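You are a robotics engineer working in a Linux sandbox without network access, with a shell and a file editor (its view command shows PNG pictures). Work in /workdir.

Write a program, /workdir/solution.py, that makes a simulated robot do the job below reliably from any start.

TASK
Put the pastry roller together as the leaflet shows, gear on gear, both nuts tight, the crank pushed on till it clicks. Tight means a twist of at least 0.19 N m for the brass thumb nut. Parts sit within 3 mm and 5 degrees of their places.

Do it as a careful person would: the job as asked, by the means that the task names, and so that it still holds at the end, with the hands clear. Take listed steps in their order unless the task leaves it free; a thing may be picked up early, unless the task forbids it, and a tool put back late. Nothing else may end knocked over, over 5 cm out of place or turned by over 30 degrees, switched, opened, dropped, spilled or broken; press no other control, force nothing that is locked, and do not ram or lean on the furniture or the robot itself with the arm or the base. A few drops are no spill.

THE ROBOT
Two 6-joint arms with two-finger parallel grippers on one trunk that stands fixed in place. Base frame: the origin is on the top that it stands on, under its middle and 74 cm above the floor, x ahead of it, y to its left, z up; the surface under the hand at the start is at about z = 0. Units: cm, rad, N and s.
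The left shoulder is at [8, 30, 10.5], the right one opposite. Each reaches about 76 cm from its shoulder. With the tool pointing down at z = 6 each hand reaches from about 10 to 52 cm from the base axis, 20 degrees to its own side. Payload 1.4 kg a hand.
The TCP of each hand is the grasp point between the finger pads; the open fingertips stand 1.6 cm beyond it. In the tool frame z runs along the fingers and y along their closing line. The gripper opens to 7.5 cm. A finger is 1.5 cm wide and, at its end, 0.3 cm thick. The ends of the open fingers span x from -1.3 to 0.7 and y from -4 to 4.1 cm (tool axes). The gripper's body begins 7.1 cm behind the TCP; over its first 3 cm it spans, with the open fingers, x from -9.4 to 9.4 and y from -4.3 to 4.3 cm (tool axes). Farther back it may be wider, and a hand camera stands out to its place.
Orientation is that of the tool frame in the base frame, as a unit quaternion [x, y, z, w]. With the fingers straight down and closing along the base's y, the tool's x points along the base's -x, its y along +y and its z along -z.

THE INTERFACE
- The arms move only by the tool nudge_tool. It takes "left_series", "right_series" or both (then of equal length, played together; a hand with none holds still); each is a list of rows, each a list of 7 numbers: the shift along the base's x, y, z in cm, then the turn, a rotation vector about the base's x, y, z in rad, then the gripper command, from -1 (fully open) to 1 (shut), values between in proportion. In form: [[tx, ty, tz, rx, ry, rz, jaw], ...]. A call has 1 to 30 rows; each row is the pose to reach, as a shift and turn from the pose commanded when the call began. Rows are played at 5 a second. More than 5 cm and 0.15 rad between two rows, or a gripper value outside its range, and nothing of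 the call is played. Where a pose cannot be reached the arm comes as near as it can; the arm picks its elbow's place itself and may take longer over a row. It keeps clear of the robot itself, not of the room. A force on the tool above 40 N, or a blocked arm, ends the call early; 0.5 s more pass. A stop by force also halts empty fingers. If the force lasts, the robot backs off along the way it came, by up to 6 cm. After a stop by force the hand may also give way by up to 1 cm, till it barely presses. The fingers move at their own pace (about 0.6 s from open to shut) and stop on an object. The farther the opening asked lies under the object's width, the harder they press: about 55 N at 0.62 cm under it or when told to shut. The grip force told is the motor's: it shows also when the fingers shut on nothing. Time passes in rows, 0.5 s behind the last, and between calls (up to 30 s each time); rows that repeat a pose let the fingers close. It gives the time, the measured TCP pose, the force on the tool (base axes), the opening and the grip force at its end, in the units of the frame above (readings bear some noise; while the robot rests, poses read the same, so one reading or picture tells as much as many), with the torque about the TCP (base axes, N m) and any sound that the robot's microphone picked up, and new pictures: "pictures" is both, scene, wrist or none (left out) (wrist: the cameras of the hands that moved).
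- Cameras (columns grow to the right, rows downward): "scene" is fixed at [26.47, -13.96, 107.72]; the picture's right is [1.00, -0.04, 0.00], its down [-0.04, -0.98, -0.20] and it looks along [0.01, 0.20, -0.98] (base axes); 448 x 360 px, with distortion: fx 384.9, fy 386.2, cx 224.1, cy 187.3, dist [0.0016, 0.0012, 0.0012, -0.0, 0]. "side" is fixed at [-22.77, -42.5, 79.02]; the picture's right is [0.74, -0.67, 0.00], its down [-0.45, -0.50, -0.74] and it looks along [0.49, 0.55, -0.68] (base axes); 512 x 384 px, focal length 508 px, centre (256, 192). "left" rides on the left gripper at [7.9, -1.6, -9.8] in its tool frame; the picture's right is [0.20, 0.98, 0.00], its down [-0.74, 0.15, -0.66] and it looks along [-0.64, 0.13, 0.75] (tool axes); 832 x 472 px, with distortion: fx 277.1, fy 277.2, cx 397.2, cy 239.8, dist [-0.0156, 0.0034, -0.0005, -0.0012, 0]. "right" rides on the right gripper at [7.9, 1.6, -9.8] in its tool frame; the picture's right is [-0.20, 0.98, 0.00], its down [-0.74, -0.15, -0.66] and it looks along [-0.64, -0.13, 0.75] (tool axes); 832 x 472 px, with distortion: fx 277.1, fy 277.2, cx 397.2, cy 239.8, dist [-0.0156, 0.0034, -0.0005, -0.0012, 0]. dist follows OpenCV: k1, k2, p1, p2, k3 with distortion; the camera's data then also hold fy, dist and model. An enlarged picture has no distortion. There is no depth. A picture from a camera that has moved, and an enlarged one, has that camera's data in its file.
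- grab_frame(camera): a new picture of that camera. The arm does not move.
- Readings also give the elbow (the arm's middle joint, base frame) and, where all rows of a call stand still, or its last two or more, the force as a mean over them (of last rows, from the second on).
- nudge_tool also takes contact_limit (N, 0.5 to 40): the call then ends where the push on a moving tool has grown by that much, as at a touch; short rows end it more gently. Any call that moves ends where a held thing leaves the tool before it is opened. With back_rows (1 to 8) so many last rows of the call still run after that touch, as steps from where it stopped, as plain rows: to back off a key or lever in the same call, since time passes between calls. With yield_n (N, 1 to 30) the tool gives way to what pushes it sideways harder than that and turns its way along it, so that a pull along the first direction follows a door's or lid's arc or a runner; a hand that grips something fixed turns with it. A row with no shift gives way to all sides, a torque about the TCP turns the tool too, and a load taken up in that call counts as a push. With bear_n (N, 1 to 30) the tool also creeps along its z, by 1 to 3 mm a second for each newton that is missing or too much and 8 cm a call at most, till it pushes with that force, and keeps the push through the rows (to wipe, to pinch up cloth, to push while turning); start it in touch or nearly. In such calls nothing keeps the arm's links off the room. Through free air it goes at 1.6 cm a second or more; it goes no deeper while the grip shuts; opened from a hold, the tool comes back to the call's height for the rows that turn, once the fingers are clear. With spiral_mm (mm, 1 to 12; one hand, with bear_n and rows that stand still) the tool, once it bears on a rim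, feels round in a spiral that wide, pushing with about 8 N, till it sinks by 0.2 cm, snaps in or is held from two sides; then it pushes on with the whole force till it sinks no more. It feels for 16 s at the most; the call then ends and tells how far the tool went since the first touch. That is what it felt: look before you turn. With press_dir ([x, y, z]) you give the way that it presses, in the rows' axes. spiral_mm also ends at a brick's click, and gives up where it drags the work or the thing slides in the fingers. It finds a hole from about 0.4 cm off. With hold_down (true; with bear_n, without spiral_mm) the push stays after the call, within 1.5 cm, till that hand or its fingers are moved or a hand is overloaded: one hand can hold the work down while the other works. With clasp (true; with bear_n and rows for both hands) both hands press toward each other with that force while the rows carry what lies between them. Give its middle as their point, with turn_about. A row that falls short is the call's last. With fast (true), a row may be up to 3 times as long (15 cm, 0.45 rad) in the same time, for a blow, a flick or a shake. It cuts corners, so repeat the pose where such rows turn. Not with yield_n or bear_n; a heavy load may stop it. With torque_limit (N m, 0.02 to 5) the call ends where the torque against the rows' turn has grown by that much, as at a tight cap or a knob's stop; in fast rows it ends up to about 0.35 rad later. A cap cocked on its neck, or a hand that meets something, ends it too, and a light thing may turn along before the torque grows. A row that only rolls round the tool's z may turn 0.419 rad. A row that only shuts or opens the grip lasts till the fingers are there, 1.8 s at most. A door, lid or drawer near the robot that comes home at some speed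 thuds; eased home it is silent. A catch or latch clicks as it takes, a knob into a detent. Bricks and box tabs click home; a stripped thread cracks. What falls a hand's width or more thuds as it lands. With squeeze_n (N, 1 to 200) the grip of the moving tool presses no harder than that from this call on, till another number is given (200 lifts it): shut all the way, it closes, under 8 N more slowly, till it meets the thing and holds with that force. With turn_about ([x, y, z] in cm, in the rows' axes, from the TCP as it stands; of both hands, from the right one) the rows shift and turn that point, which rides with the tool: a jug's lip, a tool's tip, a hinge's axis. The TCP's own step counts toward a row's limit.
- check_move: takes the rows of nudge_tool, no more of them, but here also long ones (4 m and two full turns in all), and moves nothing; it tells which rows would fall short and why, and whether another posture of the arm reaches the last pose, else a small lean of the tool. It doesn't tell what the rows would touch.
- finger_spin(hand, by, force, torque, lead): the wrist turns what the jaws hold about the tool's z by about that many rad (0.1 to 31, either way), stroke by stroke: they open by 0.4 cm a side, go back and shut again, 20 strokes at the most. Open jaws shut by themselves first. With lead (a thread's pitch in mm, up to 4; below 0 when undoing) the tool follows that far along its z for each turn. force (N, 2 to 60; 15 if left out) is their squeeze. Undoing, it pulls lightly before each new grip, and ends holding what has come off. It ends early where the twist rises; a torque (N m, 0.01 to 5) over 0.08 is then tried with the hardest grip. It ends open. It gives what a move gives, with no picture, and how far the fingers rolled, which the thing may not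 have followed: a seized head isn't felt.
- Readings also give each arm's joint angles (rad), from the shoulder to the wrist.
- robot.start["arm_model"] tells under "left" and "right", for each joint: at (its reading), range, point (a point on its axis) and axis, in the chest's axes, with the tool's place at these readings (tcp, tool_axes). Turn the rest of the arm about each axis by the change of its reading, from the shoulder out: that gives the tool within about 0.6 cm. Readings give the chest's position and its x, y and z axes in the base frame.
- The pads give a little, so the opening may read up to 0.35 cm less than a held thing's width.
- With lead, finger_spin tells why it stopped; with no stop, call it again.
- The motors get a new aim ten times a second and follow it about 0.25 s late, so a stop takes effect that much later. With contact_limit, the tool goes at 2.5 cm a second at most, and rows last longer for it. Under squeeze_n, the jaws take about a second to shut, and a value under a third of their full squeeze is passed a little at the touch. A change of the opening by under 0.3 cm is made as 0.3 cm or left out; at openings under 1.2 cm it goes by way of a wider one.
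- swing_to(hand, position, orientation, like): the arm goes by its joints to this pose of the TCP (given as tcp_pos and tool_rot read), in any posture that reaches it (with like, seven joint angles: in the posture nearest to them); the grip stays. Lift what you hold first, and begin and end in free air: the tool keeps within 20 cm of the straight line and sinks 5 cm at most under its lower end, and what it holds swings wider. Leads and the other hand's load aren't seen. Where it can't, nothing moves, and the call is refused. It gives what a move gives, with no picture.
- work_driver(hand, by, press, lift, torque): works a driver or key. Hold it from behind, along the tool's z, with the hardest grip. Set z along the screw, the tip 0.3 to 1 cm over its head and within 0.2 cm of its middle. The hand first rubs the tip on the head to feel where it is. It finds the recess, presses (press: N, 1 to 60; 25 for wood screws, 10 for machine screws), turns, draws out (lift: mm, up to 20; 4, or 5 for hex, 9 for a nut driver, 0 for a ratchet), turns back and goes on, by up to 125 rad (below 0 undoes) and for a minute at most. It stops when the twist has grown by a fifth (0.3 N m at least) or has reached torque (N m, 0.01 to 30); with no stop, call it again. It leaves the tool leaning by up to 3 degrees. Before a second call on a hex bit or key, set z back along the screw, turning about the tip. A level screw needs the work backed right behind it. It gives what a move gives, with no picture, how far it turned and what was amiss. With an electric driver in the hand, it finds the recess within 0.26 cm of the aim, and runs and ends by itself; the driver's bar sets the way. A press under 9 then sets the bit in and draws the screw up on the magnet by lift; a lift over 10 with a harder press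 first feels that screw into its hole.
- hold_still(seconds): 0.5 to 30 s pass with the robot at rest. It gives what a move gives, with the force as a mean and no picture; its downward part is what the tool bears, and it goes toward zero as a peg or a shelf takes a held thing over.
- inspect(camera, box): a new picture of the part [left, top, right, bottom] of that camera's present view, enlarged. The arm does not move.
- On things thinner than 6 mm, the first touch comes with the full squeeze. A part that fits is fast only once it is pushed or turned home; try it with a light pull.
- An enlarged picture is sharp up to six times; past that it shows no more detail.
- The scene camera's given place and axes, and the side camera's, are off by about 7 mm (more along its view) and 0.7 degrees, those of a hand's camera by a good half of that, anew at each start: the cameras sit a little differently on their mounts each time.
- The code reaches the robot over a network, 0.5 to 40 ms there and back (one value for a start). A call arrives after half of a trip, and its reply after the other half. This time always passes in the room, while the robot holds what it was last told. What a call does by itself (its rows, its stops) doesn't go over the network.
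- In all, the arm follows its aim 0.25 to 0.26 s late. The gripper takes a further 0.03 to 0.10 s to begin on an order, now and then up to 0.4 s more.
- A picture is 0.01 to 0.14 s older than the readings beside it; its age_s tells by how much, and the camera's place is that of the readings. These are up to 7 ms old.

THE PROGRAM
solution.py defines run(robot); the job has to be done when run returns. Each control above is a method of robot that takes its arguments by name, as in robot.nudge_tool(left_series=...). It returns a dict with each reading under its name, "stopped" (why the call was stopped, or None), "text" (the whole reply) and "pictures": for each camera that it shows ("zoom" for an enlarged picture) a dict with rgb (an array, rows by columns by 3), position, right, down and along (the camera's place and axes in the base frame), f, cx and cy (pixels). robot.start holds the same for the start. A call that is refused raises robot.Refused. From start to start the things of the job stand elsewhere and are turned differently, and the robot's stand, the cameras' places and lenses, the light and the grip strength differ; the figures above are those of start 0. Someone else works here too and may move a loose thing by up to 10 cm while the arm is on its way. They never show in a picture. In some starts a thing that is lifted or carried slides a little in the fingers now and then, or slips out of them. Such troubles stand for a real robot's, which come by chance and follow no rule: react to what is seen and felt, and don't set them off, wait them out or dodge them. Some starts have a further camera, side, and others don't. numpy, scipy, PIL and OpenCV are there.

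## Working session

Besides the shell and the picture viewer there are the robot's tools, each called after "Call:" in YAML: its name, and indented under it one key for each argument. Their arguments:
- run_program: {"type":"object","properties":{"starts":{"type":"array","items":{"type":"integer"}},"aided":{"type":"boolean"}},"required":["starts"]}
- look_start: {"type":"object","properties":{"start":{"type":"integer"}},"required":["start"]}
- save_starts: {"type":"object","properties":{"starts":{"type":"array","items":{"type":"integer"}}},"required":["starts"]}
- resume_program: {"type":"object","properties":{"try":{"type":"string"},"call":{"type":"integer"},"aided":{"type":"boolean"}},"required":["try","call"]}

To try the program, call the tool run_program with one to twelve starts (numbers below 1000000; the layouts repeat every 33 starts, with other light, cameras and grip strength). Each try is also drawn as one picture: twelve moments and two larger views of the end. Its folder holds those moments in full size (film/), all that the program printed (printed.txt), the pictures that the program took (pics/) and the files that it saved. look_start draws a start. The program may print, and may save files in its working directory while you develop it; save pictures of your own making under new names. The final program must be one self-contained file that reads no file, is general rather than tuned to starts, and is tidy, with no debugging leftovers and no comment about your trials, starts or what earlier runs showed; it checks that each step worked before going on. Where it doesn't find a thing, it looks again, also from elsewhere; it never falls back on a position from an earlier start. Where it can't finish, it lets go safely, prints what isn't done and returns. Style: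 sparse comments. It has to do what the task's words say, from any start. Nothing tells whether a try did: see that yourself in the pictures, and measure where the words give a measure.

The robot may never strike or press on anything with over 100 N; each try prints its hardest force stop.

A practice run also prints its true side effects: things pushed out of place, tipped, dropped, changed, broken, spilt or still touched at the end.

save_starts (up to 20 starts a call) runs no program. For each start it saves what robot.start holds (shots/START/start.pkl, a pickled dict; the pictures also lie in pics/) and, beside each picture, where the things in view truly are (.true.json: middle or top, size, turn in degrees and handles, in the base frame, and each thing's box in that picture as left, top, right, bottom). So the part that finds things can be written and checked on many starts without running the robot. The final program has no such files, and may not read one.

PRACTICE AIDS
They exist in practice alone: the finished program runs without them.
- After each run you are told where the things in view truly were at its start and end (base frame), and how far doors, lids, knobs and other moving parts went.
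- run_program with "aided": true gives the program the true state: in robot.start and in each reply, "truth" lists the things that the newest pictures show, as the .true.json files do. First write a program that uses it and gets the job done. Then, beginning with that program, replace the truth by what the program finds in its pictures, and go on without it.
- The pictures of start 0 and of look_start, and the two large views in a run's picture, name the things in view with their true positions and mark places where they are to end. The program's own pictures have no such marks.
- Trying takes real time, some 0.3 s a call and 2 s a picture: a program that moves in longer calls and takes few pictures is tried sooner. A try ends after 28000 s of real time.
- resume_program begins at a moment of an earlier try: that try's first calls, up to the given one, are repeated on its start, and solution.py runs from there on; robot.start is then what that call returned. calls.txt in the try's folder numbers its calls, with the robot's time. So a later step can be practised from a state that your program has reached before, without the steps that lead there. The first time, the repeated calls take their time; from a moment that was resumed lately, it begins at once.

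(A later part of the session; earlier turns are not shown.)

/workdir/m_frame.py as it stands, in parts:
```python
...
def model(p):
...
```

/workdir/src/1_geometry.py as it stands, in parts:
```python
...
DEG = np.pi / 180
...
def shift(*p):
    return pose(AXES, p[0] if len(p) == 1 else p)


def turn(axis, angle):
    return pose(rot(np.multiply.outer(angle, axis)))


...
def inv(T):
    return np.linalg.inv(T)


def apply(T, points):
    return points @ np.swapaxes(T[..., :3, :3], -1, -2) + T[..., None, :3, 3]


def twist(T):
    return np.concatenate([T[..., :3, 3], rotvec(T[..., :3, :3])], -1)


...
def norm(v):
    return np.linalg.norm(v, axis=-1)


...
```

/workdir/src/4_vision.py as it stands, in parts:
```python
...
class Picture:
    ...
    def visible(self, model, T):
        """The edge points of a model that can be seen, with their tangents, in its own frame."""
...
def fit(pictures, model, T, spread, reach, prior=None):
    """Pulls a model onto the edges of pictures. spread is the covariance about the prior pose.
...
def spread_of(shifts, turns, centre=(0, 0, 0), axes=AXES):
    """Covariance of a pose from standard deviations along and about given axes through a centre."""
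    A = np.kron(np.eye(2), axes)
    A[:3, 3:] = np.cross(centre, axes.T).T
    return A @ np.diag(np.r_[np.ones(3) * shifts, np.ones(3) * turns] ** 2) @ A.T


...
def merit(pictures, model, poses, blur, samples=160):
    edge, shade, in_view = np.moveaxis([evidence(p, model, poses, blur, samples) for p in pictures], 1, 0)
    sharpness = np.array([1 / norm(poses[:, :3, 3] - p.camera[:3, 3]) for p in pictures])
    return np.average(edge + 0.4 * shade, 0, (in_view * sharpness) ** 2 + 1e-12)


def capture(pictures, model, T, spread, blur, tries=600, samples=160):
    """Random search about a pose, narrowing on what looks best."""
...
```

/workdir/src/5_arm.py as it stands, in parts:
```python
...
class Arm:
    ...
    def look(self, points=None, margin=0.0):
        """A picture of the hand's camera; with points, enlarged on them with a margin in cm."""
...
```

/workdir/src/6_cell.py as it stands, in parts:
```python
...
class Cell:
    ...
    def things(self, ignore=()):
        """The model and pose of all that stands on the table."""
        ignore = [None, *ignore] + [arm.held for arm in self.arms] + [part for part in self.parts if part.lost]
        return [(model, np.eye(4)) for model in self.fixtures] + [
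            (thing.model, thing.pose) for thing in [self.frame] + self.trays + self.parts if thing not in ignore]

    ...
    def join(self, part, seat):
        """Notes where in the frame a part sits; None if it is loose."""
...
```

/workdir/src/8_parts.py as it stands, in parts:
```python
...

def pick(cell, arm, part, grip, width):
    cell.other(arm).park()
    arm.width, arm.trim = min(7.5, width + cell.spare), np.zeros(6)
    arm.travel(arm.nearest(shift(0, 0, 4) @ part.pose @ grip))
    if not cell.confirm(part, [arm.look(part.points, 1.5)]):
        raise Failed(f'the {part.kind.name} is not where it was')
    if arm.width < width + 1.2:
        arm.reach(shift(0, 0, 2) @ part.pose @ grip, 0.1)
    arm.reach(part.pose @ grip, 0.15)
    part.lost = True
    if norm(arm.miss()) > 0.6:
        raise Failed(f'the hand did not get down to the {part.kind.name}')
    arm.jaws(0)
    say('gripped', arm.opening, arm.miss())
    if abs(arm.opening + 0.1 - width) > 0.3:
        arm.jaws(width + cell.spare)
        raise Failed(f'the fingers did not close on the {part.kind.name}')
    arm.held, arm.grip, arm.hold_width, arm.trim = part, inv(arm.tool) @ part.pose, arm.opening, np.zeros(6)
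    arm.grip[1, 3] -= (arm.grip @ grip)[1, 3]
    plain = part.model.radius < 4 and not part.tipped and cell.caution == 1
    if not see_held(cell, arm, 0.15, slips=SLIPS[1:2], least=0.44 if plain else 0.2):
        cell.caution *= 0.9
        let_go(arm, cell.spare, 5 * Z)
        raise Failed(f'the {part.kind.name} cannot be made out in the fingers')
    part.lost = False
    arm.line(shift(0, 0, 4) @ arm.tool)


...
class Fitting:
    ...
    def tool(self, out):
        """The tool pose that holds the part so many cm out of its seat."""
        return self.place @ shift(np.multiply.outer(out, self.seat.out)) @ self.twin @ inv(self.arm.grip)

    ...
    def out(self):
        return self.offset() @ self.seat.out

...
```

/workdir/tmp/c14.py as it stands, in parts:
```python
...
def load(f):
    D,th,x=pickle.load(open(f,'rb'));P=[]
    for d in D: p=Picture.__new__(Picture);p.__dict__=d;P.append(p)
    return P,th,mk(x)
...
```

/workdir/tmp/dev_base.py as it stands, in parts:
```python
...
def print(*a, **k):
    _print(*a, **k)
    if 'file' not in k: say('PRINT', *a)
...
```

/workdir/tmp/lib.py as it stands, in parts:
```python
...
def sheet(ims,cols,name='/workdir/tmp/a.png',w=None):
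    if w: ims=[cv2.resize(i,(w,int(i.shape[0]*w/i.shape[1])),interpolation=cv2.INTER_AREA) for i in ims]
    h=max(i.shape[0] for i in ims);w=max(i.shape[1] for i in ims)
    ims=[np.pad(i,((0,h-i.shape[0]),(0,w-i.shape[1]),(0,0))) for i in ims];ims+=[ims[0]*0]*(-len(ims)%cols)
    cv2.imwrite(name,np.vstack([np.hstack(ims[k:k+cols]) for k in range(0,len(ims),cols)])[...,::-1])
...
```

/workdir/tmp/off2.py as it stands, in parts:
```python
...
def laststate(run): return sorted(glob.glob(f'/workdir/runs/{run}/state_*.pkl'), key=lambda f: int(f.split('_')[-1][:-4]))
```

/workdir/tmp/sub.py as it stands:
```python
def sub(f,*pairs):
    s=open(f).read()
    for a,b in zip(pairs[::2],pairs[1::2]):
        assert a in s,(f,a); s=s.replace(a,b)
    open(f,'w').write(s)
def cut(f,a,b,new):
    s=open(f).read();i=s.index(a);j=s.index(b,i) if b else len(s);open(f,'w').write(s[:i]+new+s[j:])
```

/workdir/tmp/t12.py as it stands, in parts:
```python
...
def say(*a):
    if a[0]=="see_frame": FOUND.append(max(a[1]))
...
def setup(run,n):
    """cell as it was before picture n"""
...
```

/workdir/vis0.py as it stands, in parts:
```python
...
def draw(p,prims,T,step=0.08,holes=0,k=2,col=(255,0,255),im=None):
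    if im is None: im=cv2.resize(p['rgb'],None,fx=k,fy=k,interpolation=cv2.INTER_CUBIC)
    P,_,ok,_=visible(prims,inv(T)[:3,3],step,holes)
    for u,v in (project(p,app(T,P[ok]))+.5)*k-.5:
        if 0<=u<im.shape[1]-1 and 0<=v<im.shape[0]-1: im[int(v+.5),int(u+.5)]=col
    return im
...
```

View /workdir/tmp/a.png

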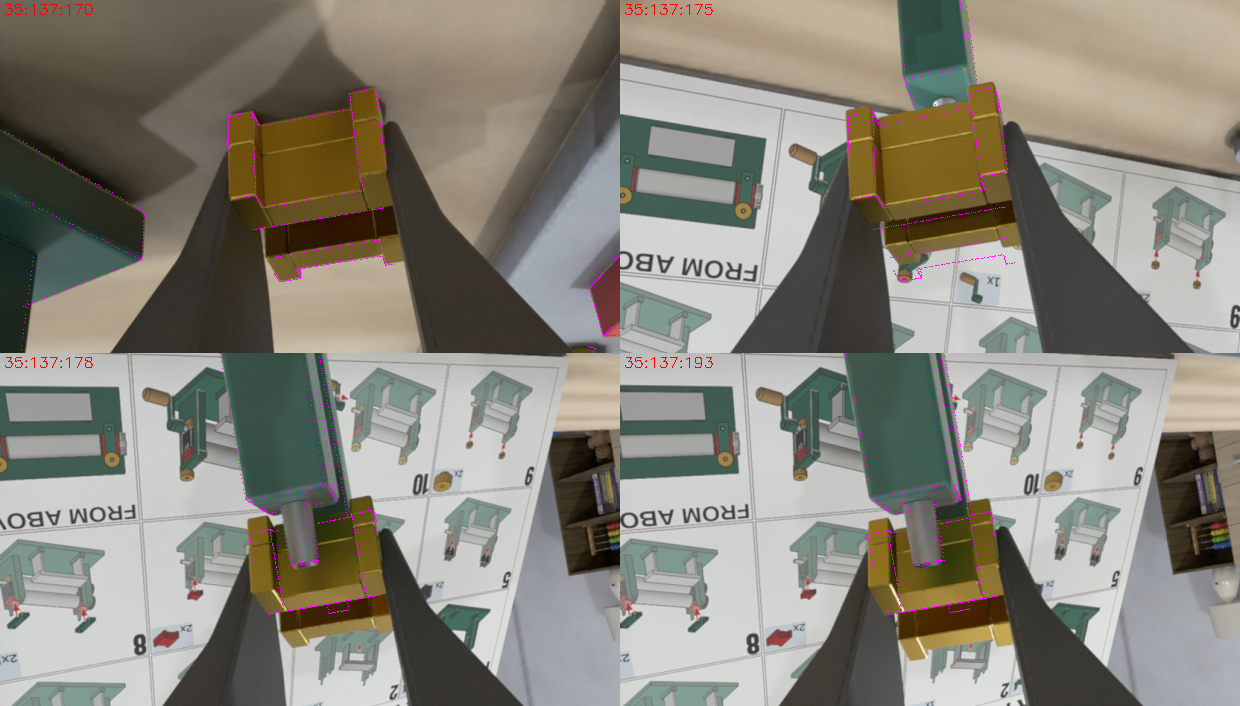

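```bash
cd /workdir; grep -h see_held runs/033_start117/log.txt | cut -c1-110 | awk '/ 2[0-9]\.[0-9]+ /{f=1} f&&n++<6'; cat > tmp/h1.py <<'EOF'
exec(open('/workdir/tmp/t12.py').read().split("if __name__")[0])
ims=[]
for a in sys.argv[1:]:
    r,s,n,n0=map(int,a.split(':'));run='%03d_start%d'%(r,s);c,arm,p=setup(run,n);part=arm.held
    arm.grip=pickle.load(open(f'runs/{run}/shots/%04d.pkl'%n0,'rb'))['held'][1];M=inv(arm.grip);p.blockers=c.things();out=[]
    for sw in range(-40,41,8):
        prior=arm.tool@shift(0,0,1)@turn(Y,sw*DEG)@shift(0,0,-1)@arm.grip
        spread=spread_of((.4,.05,.4),np.array([.8,3,.8])*DEG,M[:3,3]+M[:3,2],M[:3,:3])
        T=capture([p],part.model,prior,spread,.3,200);T,_,f=fit([p],part.model,T,spread,.15,prior)
        d=twist(shift(0,0,-1)@inv(arm.tool)@T@M@shift(0,0,1))
        out.append((f*len(p.visible(part.model,T)[0]),f,merit([p],part.model,T[None],.15)[0],d[4]/DEG,d[0],d[2],T))
    print(a);print('\n'.join('  m%.0f f%.2f me%.2f sw%.0f x%.2f z%.2f'%o[:6] for o in out if o[0]>.7*max(o[0] for o in out)))
    ims.append(draw(p,[(part.model,max(out,key=lambda o:o[0])[-1])],600/p.size[0]))
sheet(ims,2)
EOF
OMP_NUM_THREADS=1 python tmp/h1.py 35:137:175:175 35:137:178:175 35:137:193:175 35:137:207:175
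```

```text
[117 360s 545] see_held 0.6 0.67 [ 0.02  0.67  0.05 28.73  0.14  0.08] 137
[122 371s 560] see_held 0.09666666666666666 0.66 [-0.   -0.01 -0.    0.07 -0.07  0.4 ] 95
[124 376s 568] see_held 0.043333333333333335 0.63 [-0.01  0.    0.   -0.03 -0.15 -0.1 ] 103
[136 407s 611] see_held 0.09666666666666666 0.67 [ 0.   -0.09  0.01 -0.02  0.31 -0.03] 136
[138 411s 618] see_held 0.043333333333333335 0.56 [-0.   -0.03  0.   -0.06 -0.01  0.09] 92
[138 411s 618] see_held 0.3 0.62 [ 0.   -0.1  -0.   -0.07 -0.01  0.21] 103
35:137:175:175
  m125 f0.58 me0.84 sw5 x0.07 z0.14
  m158 f0.73 me0.84 sw6 x0.10 z0.08
  m129 f0.60 me0.93 sw31 x0.07 z0.20
  m129 f0.60 me0.93 sw31 x0.07 z0.20
  m128 f0.60 me0.93 sw31 x0.07 z0.20
35:137:178:175
  m121 f0.58 me0.76 sw6 x0.07 z0.13
  m127 f0.61 me0.76 sw6 x0.08 z0.12
  m127 f0.61 me0.76 sw6 x0.09 z0.11
  m138 f0.66 me0.85 sw31 x0.16 z0.08
  m138 f0.66 me0.85 sw31 x0.16 z0.08
  m138 f0.66 me0.85 sw31 x0.16 z0.08
35:137:193:175
  m138 f0.65 me0.74 sw-3 x0.00 z0.01
  m133 f0.64 me0.74 sw-3 x0.02 z-0.01
  m135 f0.64 me0.74 sw-3 x0.02 z-0.03
  m129 f0.64 me0.90 sw30 x0.05 z0.08
  m131 f0.70 me0.69 sw28 x-0.20 z-0.53
  m126 f0.62 me0.90 sw30 x0.06 z0.07
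  m126 f0.62 me0.90 sw30 x0.06 z0.07
35:137:207:175
  m133 f0.63 me0.70 sw-5 x-0.03 z-0.00
  m135 f0.64 me0.70 sw-5 x-0.02 z-0.01
  m134 f0.64 me0.70 sw-5 x-0.02 z-0.01
  m129 f0.65 me0.88 sw30 x-0.06 z0.18
  m124 f0.66 me0.73 sw28 x-0.21 z-0.59
  m128 f0.65 me0.88 sw30 x-0.04 z0.17
  m129 f0.65 me0.88 sw30 x-0.04 z0.17
```

View /workdir/tmp/a.png

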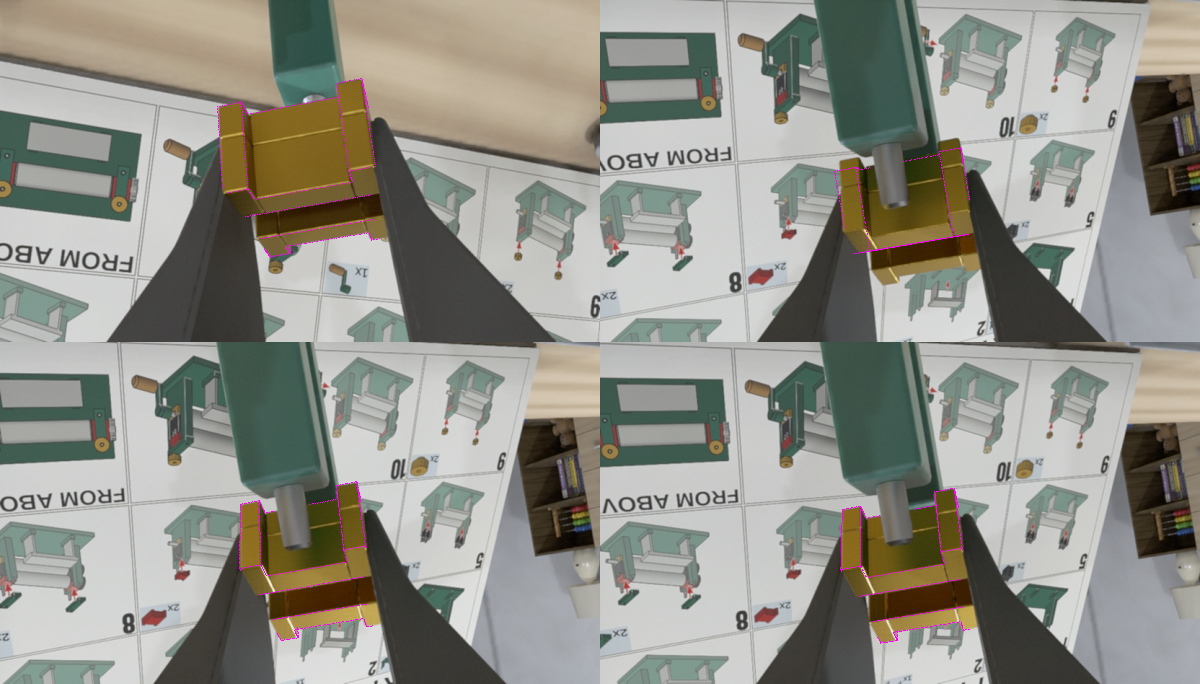

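```bash
cd /workdir; cat > tmp/h2.py <<'EOF'
exec(open('/workdir/tmp/t12.py').read().split("if __name__")[0])
cases=[]
for run in sorted(os.listdir('runs')):
    if run[:3]<'028' or not laststate(run) or run[:3]=='034': continue
    D={}
    for m in re.finditer(r'\[(\d+) \S+ \S+\] see_held (\S+) (\S+) \[(.*?)\]',open(f'runs/{run}/log.txt').read()): D.setdefault(int(m[1]),[]).append((float(m[2]),float(m[3]),np.array(m[4].split(),float)))
    for n,v in D.items():
        b=max(v,key=lambda x:x[1])
        if b[1]>1.15*v[0][1] or b[1]<.42 or norm(v[0][2][3:])>4: cases.append((run,n,v[0][0],v[0][1],b[1],norm(b[2][3:])))
R=[]
for run,n,doubt,f0,f1,sw1 in cases[int(sys.argv[1])::2]:
    try: c,arm,p=setup(run,n)
    except Exception as e: continue
    part=arm.held
    if not part: continue
    M=inv(arm.grip);p.blockers=c.things();out=[];rng=np.random.default_rng(0)
    for sw in np.linspace(-24,24,13):
      for blur in(.25,.1):
        prior=arm.tool@shift(0,0,1)@turn(Y,sw*DEG)@shift(0,0,-1)@arm.grip
        spread=spread_of((.4,.05,.4),np.array([.8,3,.8])*DEG,M[:3,3]+M[:3,2],M[:3,:3])
        T=capture([p],part.model,prior,spread,blur,100);T,_,f=fit([p],part.model,T,spread,.15,prior)
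        d=twist(shift(0,0,-1)@inv(arm.tool)@T@M@shift(0,0,1))
        out.append((f*len(p.visible(part.model,T)[0]),f,d[4]/DEG,d[0],d[2],T))
    o=max(out,key=lambda o:o[0]);R.append((run,n,doubt,o))
    print(run,n,part.kind.name[:6],'log f%.2f>%.2f sw%.0f'%(f0,f1,sw1),'| m%.0f f%.2f sw%.0f x%.2f z%.2f'%o[:5],flush=True)
pickle.dump(R,open(f'tmp/h2_{sys.argv[1]}.pkl','wb'))
EOF
export OMP_NUM_THREADS=1; (timeout 570 python tmp/h2.py 0 > tmp/o0.txt 2>&1 & timeout 570 python tmp/h2.py 1 > tmp/o1.txt 2>&1; wait); cat tmp/o0.txt tmp/o1.txt | wc -l; cat tmp/o0.txt tmp/o1.txt | sed 's/_start/:/' | sort -k3,3 -k1,1 | awk '{split($9,a,"f"); if (a[2]>0.5) print}' | head -70
```

```text
10
```

```bash
cd /workdir; cat tmp/o0.txt tmp/o1.txt
```

```text
Traceback (most recent call last):
  File "/workdir/tmp/h2.py", line 6, in <module>
    for m in re.finditer(r'\[(\d+) \S+ \S+\] see_held (\S+) (\S+) \[(.*?)\]',open(f'runs/{run}/log.txt').read()): D.setdefault(int(m[1]),[]).append((float(m[2]),float(m[3]),np.array(m[4].split(),float)))
                                                                             ~~~~^^^^^^^^^^^^^^^^^^^^^^^
FileNotFoundError: [Errno 2] No such file or directory: 'runs/028_start10/log.txt'
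Traceback (most recent call last):
  File "/workdir/tmp/h2.py", line 6, in <module>
    for m in re.finditer(r'\[(\d+) \S+ \S+\] see_held (\S+) (\S+) \[(.*?)\]',open(f'runs/{run}/log.txt').read()): D.setdefault(int(m[1]),[]).append((float(m[2]),float(m[3]),np.array(m[4].split(),float)))
                                                                             ~~~~^^^^^^^^^^^^^^^^^^^^^^^
FileNotFoundError: [Errno 2] No such file or directory: 'runs/028_start10/log.txt'
```

```bash
cd /workdir; sed -i "s/run\[:3\]<'028'/run[:3]<'030'/" tmp/h2.py; export OMP_NUM_THREADS=1; (timeout 570 python tmp/h2.py 0 > tmp/o0.txt 2>&1 & timeout 570 python tmp/h2.py 1 > tmp/o1.txt 2>&1; wait); cat tmp/o0.txt tmp/o1.txt | wc -l; cat tmp/o0.txt tmp/o1.txt | sed 's/_start/:/' | sort -k3,3 -k1,1 | grep -E "m[0-9]+ f0\.[5-9]" | head -70
```

```text
95
030:12 171 bearin log f0.57>0.68 sw23 | m174 f0.68 sw23 x0.28 z0.21
031:33 218 bearin log f0.72>0.72 sw4 | m162 f0.73 sw4 x0.12 z0.11
031:33 240 bearin log f0.36>0.71 sw2 | m143 f0.72 sw3 x0.08 z0.26
032:21 259 bearin log f0.80>0.80 sw4 | m142 f0.80 sw4 x0.00 z0.24
032:31 233 bearin log f0.63>0.63 sw6 | m114 f0.64 sw6 x0.08 z-0.31
032:9 224 bearin log f0.35>0.64 sw3 | m152 f0.67 sw1 x0.10 z0.25
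033:102 175 bearin log f0.35>0.65 sw6 | m162 f0.70 sw5 x0.16 z0.20
033:102 195 bearin log f0.39>0.72 sw4 | m158 f0.74 sw5 x0.03 z0.26
033:117 117 bearin log f0.38>0.67 sw29 | m137 f0.67 sw29 x-0.03 z-0.24
035:137 175 bearin log f0.37>0.58 sw31 | m158 f0.73 sw6 x0.10 z0.08
035:137 249 bearin log f0.70>0.70 sw5 | m155 f0.70 sw5 x0.02 z0.05
035:139 156 bearin log f0.37>0.70 sw1 | m159 f0.69 sw1 x0.12 z0.22
035:143 293 bearin log f0.16>0.66 sw4 | m130 f0.62 sw1 x-0.09 z-0.29
031:57 402 cap log f0.34>0.67 sw0 | m117 f0.75 sw1 x-0.46 z-0.16
030:37 561 crank log f0.00>0.54 sw5 | m7 f0.51 sw-24 x-0.02 z-0.65
030:47 650 crank log f0.24>0.57 sw6 | m243 f0.59 sw0 x-0.20 z0.31
031:19 674 crank log f0.43>0.50 sw3 | m187 f0.50 sw2 x-0.05 z0.04
035:152 575 crank log f0.34>0.38 sw1 | m210 f0.51 sw-0 x0.19 z0.07
030:12 137 feed t log f0.49>0.66 sw1 | m143 f0.66 sw-0 x0.03 z-0.13
030:42 163 feed t log f0.46>0.55 sw1 | m127 f0.50 sw0 x0.02 z-0.03
030:57 187 feed t log f0.47>0.59 sw1 | m141 f0.60 sw0 x0.15 z-0.14
030:63 111 feed t log f0.46>0.56 sw1 | m151 f0.53 sw-0 x0.10 z-0.31
031:12 157 feed t log f0.40>0.53 sw2 | m145 f0.50 sw-2 x0.32 z-0.07
031:16 119 feed t log f0.43>0.54 sw1 | m136 f0.55 sw-0 x0.05 z-0.04
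031:17 107 feed t log f0.44>0.57 sw18 | m109 f0.50 sw1 x0.48 z-0.12
031:17 109 feed t log f0.51>0.59 sw18 | m128 f0.56 sw1 x0.48 z-0.09
031:19 150 feed t log f0.46>0.57 sw2 | m142 f0.60 sw-2 x-0.04 z-0.10
032:32 103 feed t log f0.44>0.53 sw2 | m155 f0.64 sw-2 x-0.12 z0.05
033:102 138 feed t log f0.26>0.46 sw5 | m151 f0.57 sw5 x0.11 z-0.02
033:110 151 feed t log f0.41>0.66 sw23 | m112 f0.62 sw1 x0.48 z-0.12
033:110 156 feed t log f0.45>0.60 sw18 | m139 f0.52 sw3 x0.64 z-0.29
033:123 183 feed t log f0.49>0.59 sw1 | m139 f0.58 sw0 x-0.01 z-0.00
035:133 132 feed t log f0.42>0.54 sw3 | m106 f0.54 sw3 x0.23 z-0.09
035:137 100 feed t log f0.40>0.50 sw1 | m132 f0.51 sw-1 x-0.13 z0.20
035:139 135 feed t log f0.48>0.56 sw1 | m137 f0.60 sw1 x0.10 z-0.22
035:156 184 feed t log f0.43>0.52 sw1 | m154 f0.65 sw0 x0.19 z-0.20
035:159 75 feed t log f0.50>0.59 sw1 | m138 f0.56 sw1 x0.16 z-0.14
030:33 338 long r log f0.28>0.68 sw4 | m144 f0.69 sw-4 x-0.02 z0.02
030:33 364 long r log f0.28>0.63 sw6 | m188 f0.63 sw6 x0.09 z0.14
030:42 215 long r log f0.27>0.35 sw33 | m128 f0.51 sw0 x-1.09 z0.46
030:42 219 long r log f0.32>0.62 sw2 | m161 f0.62 sw2 x-0.96 z0.38
030:47 248 long r log f0.34>0.34 sw1 | m116 f0.55 sw-0 x-0.19 z0.02
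030:47 252 long r log f0.44>0.69 sw1 | m147 f0.72 sw1 x-0.19 z-0.02
031:27 137 long r log f0.37>0.56 sw2 | m119 f0.57 sw-1 x-0.58 z-0.27
031:27 142 long r log f0.35>0.69 sw2 | m149 f0.69 sw-2 x0.01 z0.09
031:30 172 long r log f0.36>0.36 sw0 | m93 f0.53 sw-0 x0.26 z0.02
032:6 225 long r log f0.37>0.79 sw3 | m165 f0.79 sw-3 x-0.02 z0.06
032:9 293 long r log f0.52>0.76 sw0 | m164 f0.76 sw0 x-0.29 z0.15
033:101 225 long r log f0.31>0.31 sw2 | m126 f0.54 sw0 x-0.88 z0.38
033:101 230 long r log f0.37>0.67 sw2 | m158 f0.68 sw2 x-0.71 z0.28
033:128 187 long r log f0.46>0.56 sw0 | m117 f0.60 sw0 x0.00 z-0.02
035:133 207 long r log f0.53>0.65 sw1 | m126 f0.64 sw-1 x0.06 z-0.27
032:7 594 nut log f0.63>0.63 sw5 | m76 f0.64 sw-5 x-0.06 z-0.05
030:47 318 short  log f0.38>0.38 sw1 | m69 f0.54 sw-0 x-0.15 z0.16
032:26 302 short  log f0.22>0.76 sw7 | m162 f0.76 sw7 x0.03 z-0.07
030:57 293 spacer log f0.32>0.63 sw36 | m183 f0.61 sw3 x0.06 z0.22
031:33 349 spacer log f0.45>0.71 sw3 | m218 f0.71 sw3 x0.19 z0.38
032:13 276 spacer log f0.38>0.69 sw1 | m209 f0.69 sw-1 x0.08 z0.42
033:128 232 spacer log f0.54>0.74 sw2 | m218 f0.74 sw2 x0.11 z0.33
035:134 162 spacer log f0.49>0.77 sw2 | m234 f0.77 sw2 x0.15 z0.32
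035:137 290 spacer log f0.39>0.67 sw4 | m205 f0.67 sw4 x0.17 z0.38
```

```bash
cd /workdir; cat > tmp/ed.py <<'EOF'
from sub import *
f='../src/8_parts.py'
cut(f,'SLIPS = ','def pick(','''# Ways in which a part may lie off in the fingers: sunk, slide, swing, and the share of edges that settles it
OFF_CENTRE = 0, 0.6, 8, 0.33
SLIPS = (0.25, 0.2, 4, 0.6), (0.7, 0.3, 4, 0.55), OFF_CENTRE, (0, 0.9, 30, 0)


def see_held(cell, arm, doubt, picture=None, slips=SLIPS, least=0.2):
    """Whether the part can be made out in the fingers, about as thought or slid; if so, its grip is refined."""
    part, expected, M = arm.held, arm.tool @ arm.grip, inv(arm.grip)
    picture = picture or arm.look(apply(expected, part.model.points), 1.5)
    picture.blockers, best, most = cell.things(), 0.0, 12
    for sunk, slide, swing, enough in ((0, doubt, 15 * doubt, 0.58), *slips):
        prior = shift(0, 0, -sunk) @ expected
        spread = spread_of((slide, 0.05, slide), np.array([0.8, swing, 0.8]) * DEG, M[:3, 3] + M[:3, 2], M[:3, :3])
        starts = [capture([picture], part.model, prior, spread, blur, 300) for blur in (0.1, 0.3) if slide > doubt]
        for T in starts or [prior]:
            T, _, found = fit([picture], part.model, T, spread, max(0.1, 1.5 * doubt), prior)
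            swung = norm(twist(inv(expected) @ T)[3:])  # a flat face fits as well when mirrored far round
            matches = found * len(picture.visible(part.model, T)[0]) / min(1 + 4 * swung ** 2, 1.7)
            say('see_held', slide, round(found, 2), twist(inv(expected) @ T) * [1, 1, 1, 57, 57, 57], round(matches))
            if found > 1.12 * best and matches > 1.12 * most:
                best, most, part.pose = found, matches, T
        if best > max(enough, least):
            break
    if best > least:
        arm.grip = inv(arm.tool) @ part.pose
    return best > least


''')
sub(f,"slips=SLIPS[1:2]","slips=[OFF_CENTRE]")
EOF
cat > tmp/h3.py <<'EOF'
exec(open('/workdir/tmp/t12.py').read().split("if __name__")[0])
t0=time.time()
for run,n,doubt,o in pickle.load(open(f'tmp/h2_{sys.argv[1]}.pkl','rb')):
    c,arm,p=setup(run,n);part=arm.held;E=arm.tool@arm.grip
    ok=see_held(c,arm,doubt,p,**({'slips':[(0,.6,8,.33)]} if doubt==.15 else {}));T=arm.tool@arm.grip
    f=fit([p],part.model,T,spread_of(.02,.2*DEG),.1)[2]
    d=norm(apply(T,part.model.points)-apply(o[-1],part.model.points)).max()
    print(run,n,part.kind.name[:6],'%.2f'%doubt,ok,'f%.2f m%.0f sw%.0f'%(f,f*len(p.visible(part.model,T)[0]),norm(twist(inv(E)@T)[3:])/DEG),'| m%.0f f%.2f sw%.0f'%o[:3],'d %.2f'%d,'BAD'*int(d>.3 and o[1]>.5),flush=True)
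print('time',time.time()-t0)
EOF
export OMP_NUM_THREADS=1; (timeout 280 python tmp/h3.py 0 > tmp/o0.txt 2>&1 & timeout 280 python tmp/h3.py 1 > tmp/o1.txt 2>&1; wait); cat tmp/o0.txt tmp/o1.txt > tmp/old.txt; (cd tmp; python ed.py);  (timeout 280 python tmp/h3.py 0 > tmp/o0.txt 2>&1 & timeout 280 python tmp/h3.py 1 > tmp/o1.txt 2>&1; wait); cat tmp/o0.txt tmp/o1.txt > tmp/new.txt; grep -E "BAD|time|False" tmp/old.txt; echo; grep -E "BAD|time|False" tmp/new.txt
```

```text
030_start37 561 crank 0.10 False f0.00 m0 sw0 | m7 f0.51 sw-24 d 1.72 BAD
030_start42 215 long r 0.15 True f0.28 m59 sw2 | m128 f0.51 sw0 d 1.13 BAD
031_start17 107 feed t 0.10 True f0.44 m102 sw1 | m109 f0.50 sw1 d 0.61 BAD
033_start110 156 feed t 0.10 True f0.45 m112 sw1 | m139 f0.52 sw3 d 0.95 BAD
035_start133 207 long r 0.10 True f0.54 m114 sw1 | m126 f0.64 sw-1 d 0.32 BAD
035_start137 100 feed t 0.04 True f0.40 m99 sw0 | m132 f0.51 sw-1 d 0.35 BAD
035_start139 135 feed t 0.04 True f0.49 m113 sw0 | m137 f0.60 sw1 d 0.44 BAD
035_start143 293 bearin 0.15 True f0.67 m113 sw4 | m130 f0.62 sw1 d 0.43 BAD
time 17.33201313018799
030_start12 171 bearin 0.10 True f0.58 m116 sw0 | m174 f0.68 sw23 d 1.06 BAD
030_start47 248 long r 0.15 True f0.35 m73 sw1 | m116 f0.55 sw-0 d 0.34 BAD
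030_start47 654 crank 0.10 False f0.00 m0 sw0 | m0 f0.00 sw-22 d 1.86 
030_start63 111 feed t 0.04 True f0.56 m145 sw1 | m151 f0.53 sw-0 d 0.32 BAD
031_start17 109 feed t 0.04 True f0.51 m106 sw0 | m128 f0.56 sw1 d 0.64 BAD
033_start101 225 long r 0.15 True f0.32 m70 sw2 | m126 f0.54 sw0 d 0.90 BAD
033_start110 151 feed t 0.15 True f0.40 m77 sw2 | m112 f0.62 sw1 d 0.96 BAD
035_start137 175 bearin 0.10 True f0.59 m122 sw31 | m158 f0.73 sw6 d 1.48 BAD
time 16.81169819831848

030_start37 561 crank 0.10 False f0.00 m0 sw0 | m7 f0.51 sw-24 d 1.72 BAD
035_start143 293 bearin 0.15 True f0.67 m113 sw4 | m130 f0.62 sw1 d 0.43 BAD
time 26.170169830322266
030_start12 171 bearin 0.10 True f0.58 m116 sw0 | m174 f0.68 sw23 d 1.06 BAD
030_start47 654 crank 0.10 False f0.00 m0 sw0 | m0 f0.00 sw-22 d 1.86 
030_start63 111 feed t 0.04 True f0.56 m145 sw1 | m151 f0.53 sw-0 d 0.32 BAD
031_start17 109 feed t 0.04 True f0.51 m106 sw0 | m128 f0.56 sw1 d 0.64 BAD
033_start110 151 feed t 0.15 True f0.40 m77 sw2 | m112 f0.62 sw1 d 0.96 BAD
033_start117 117 bearin 0.15 True f0.78 m120 sw0 | m137 f0.67 sw29 d 1.46 BAD
time 23.380502462387085
```

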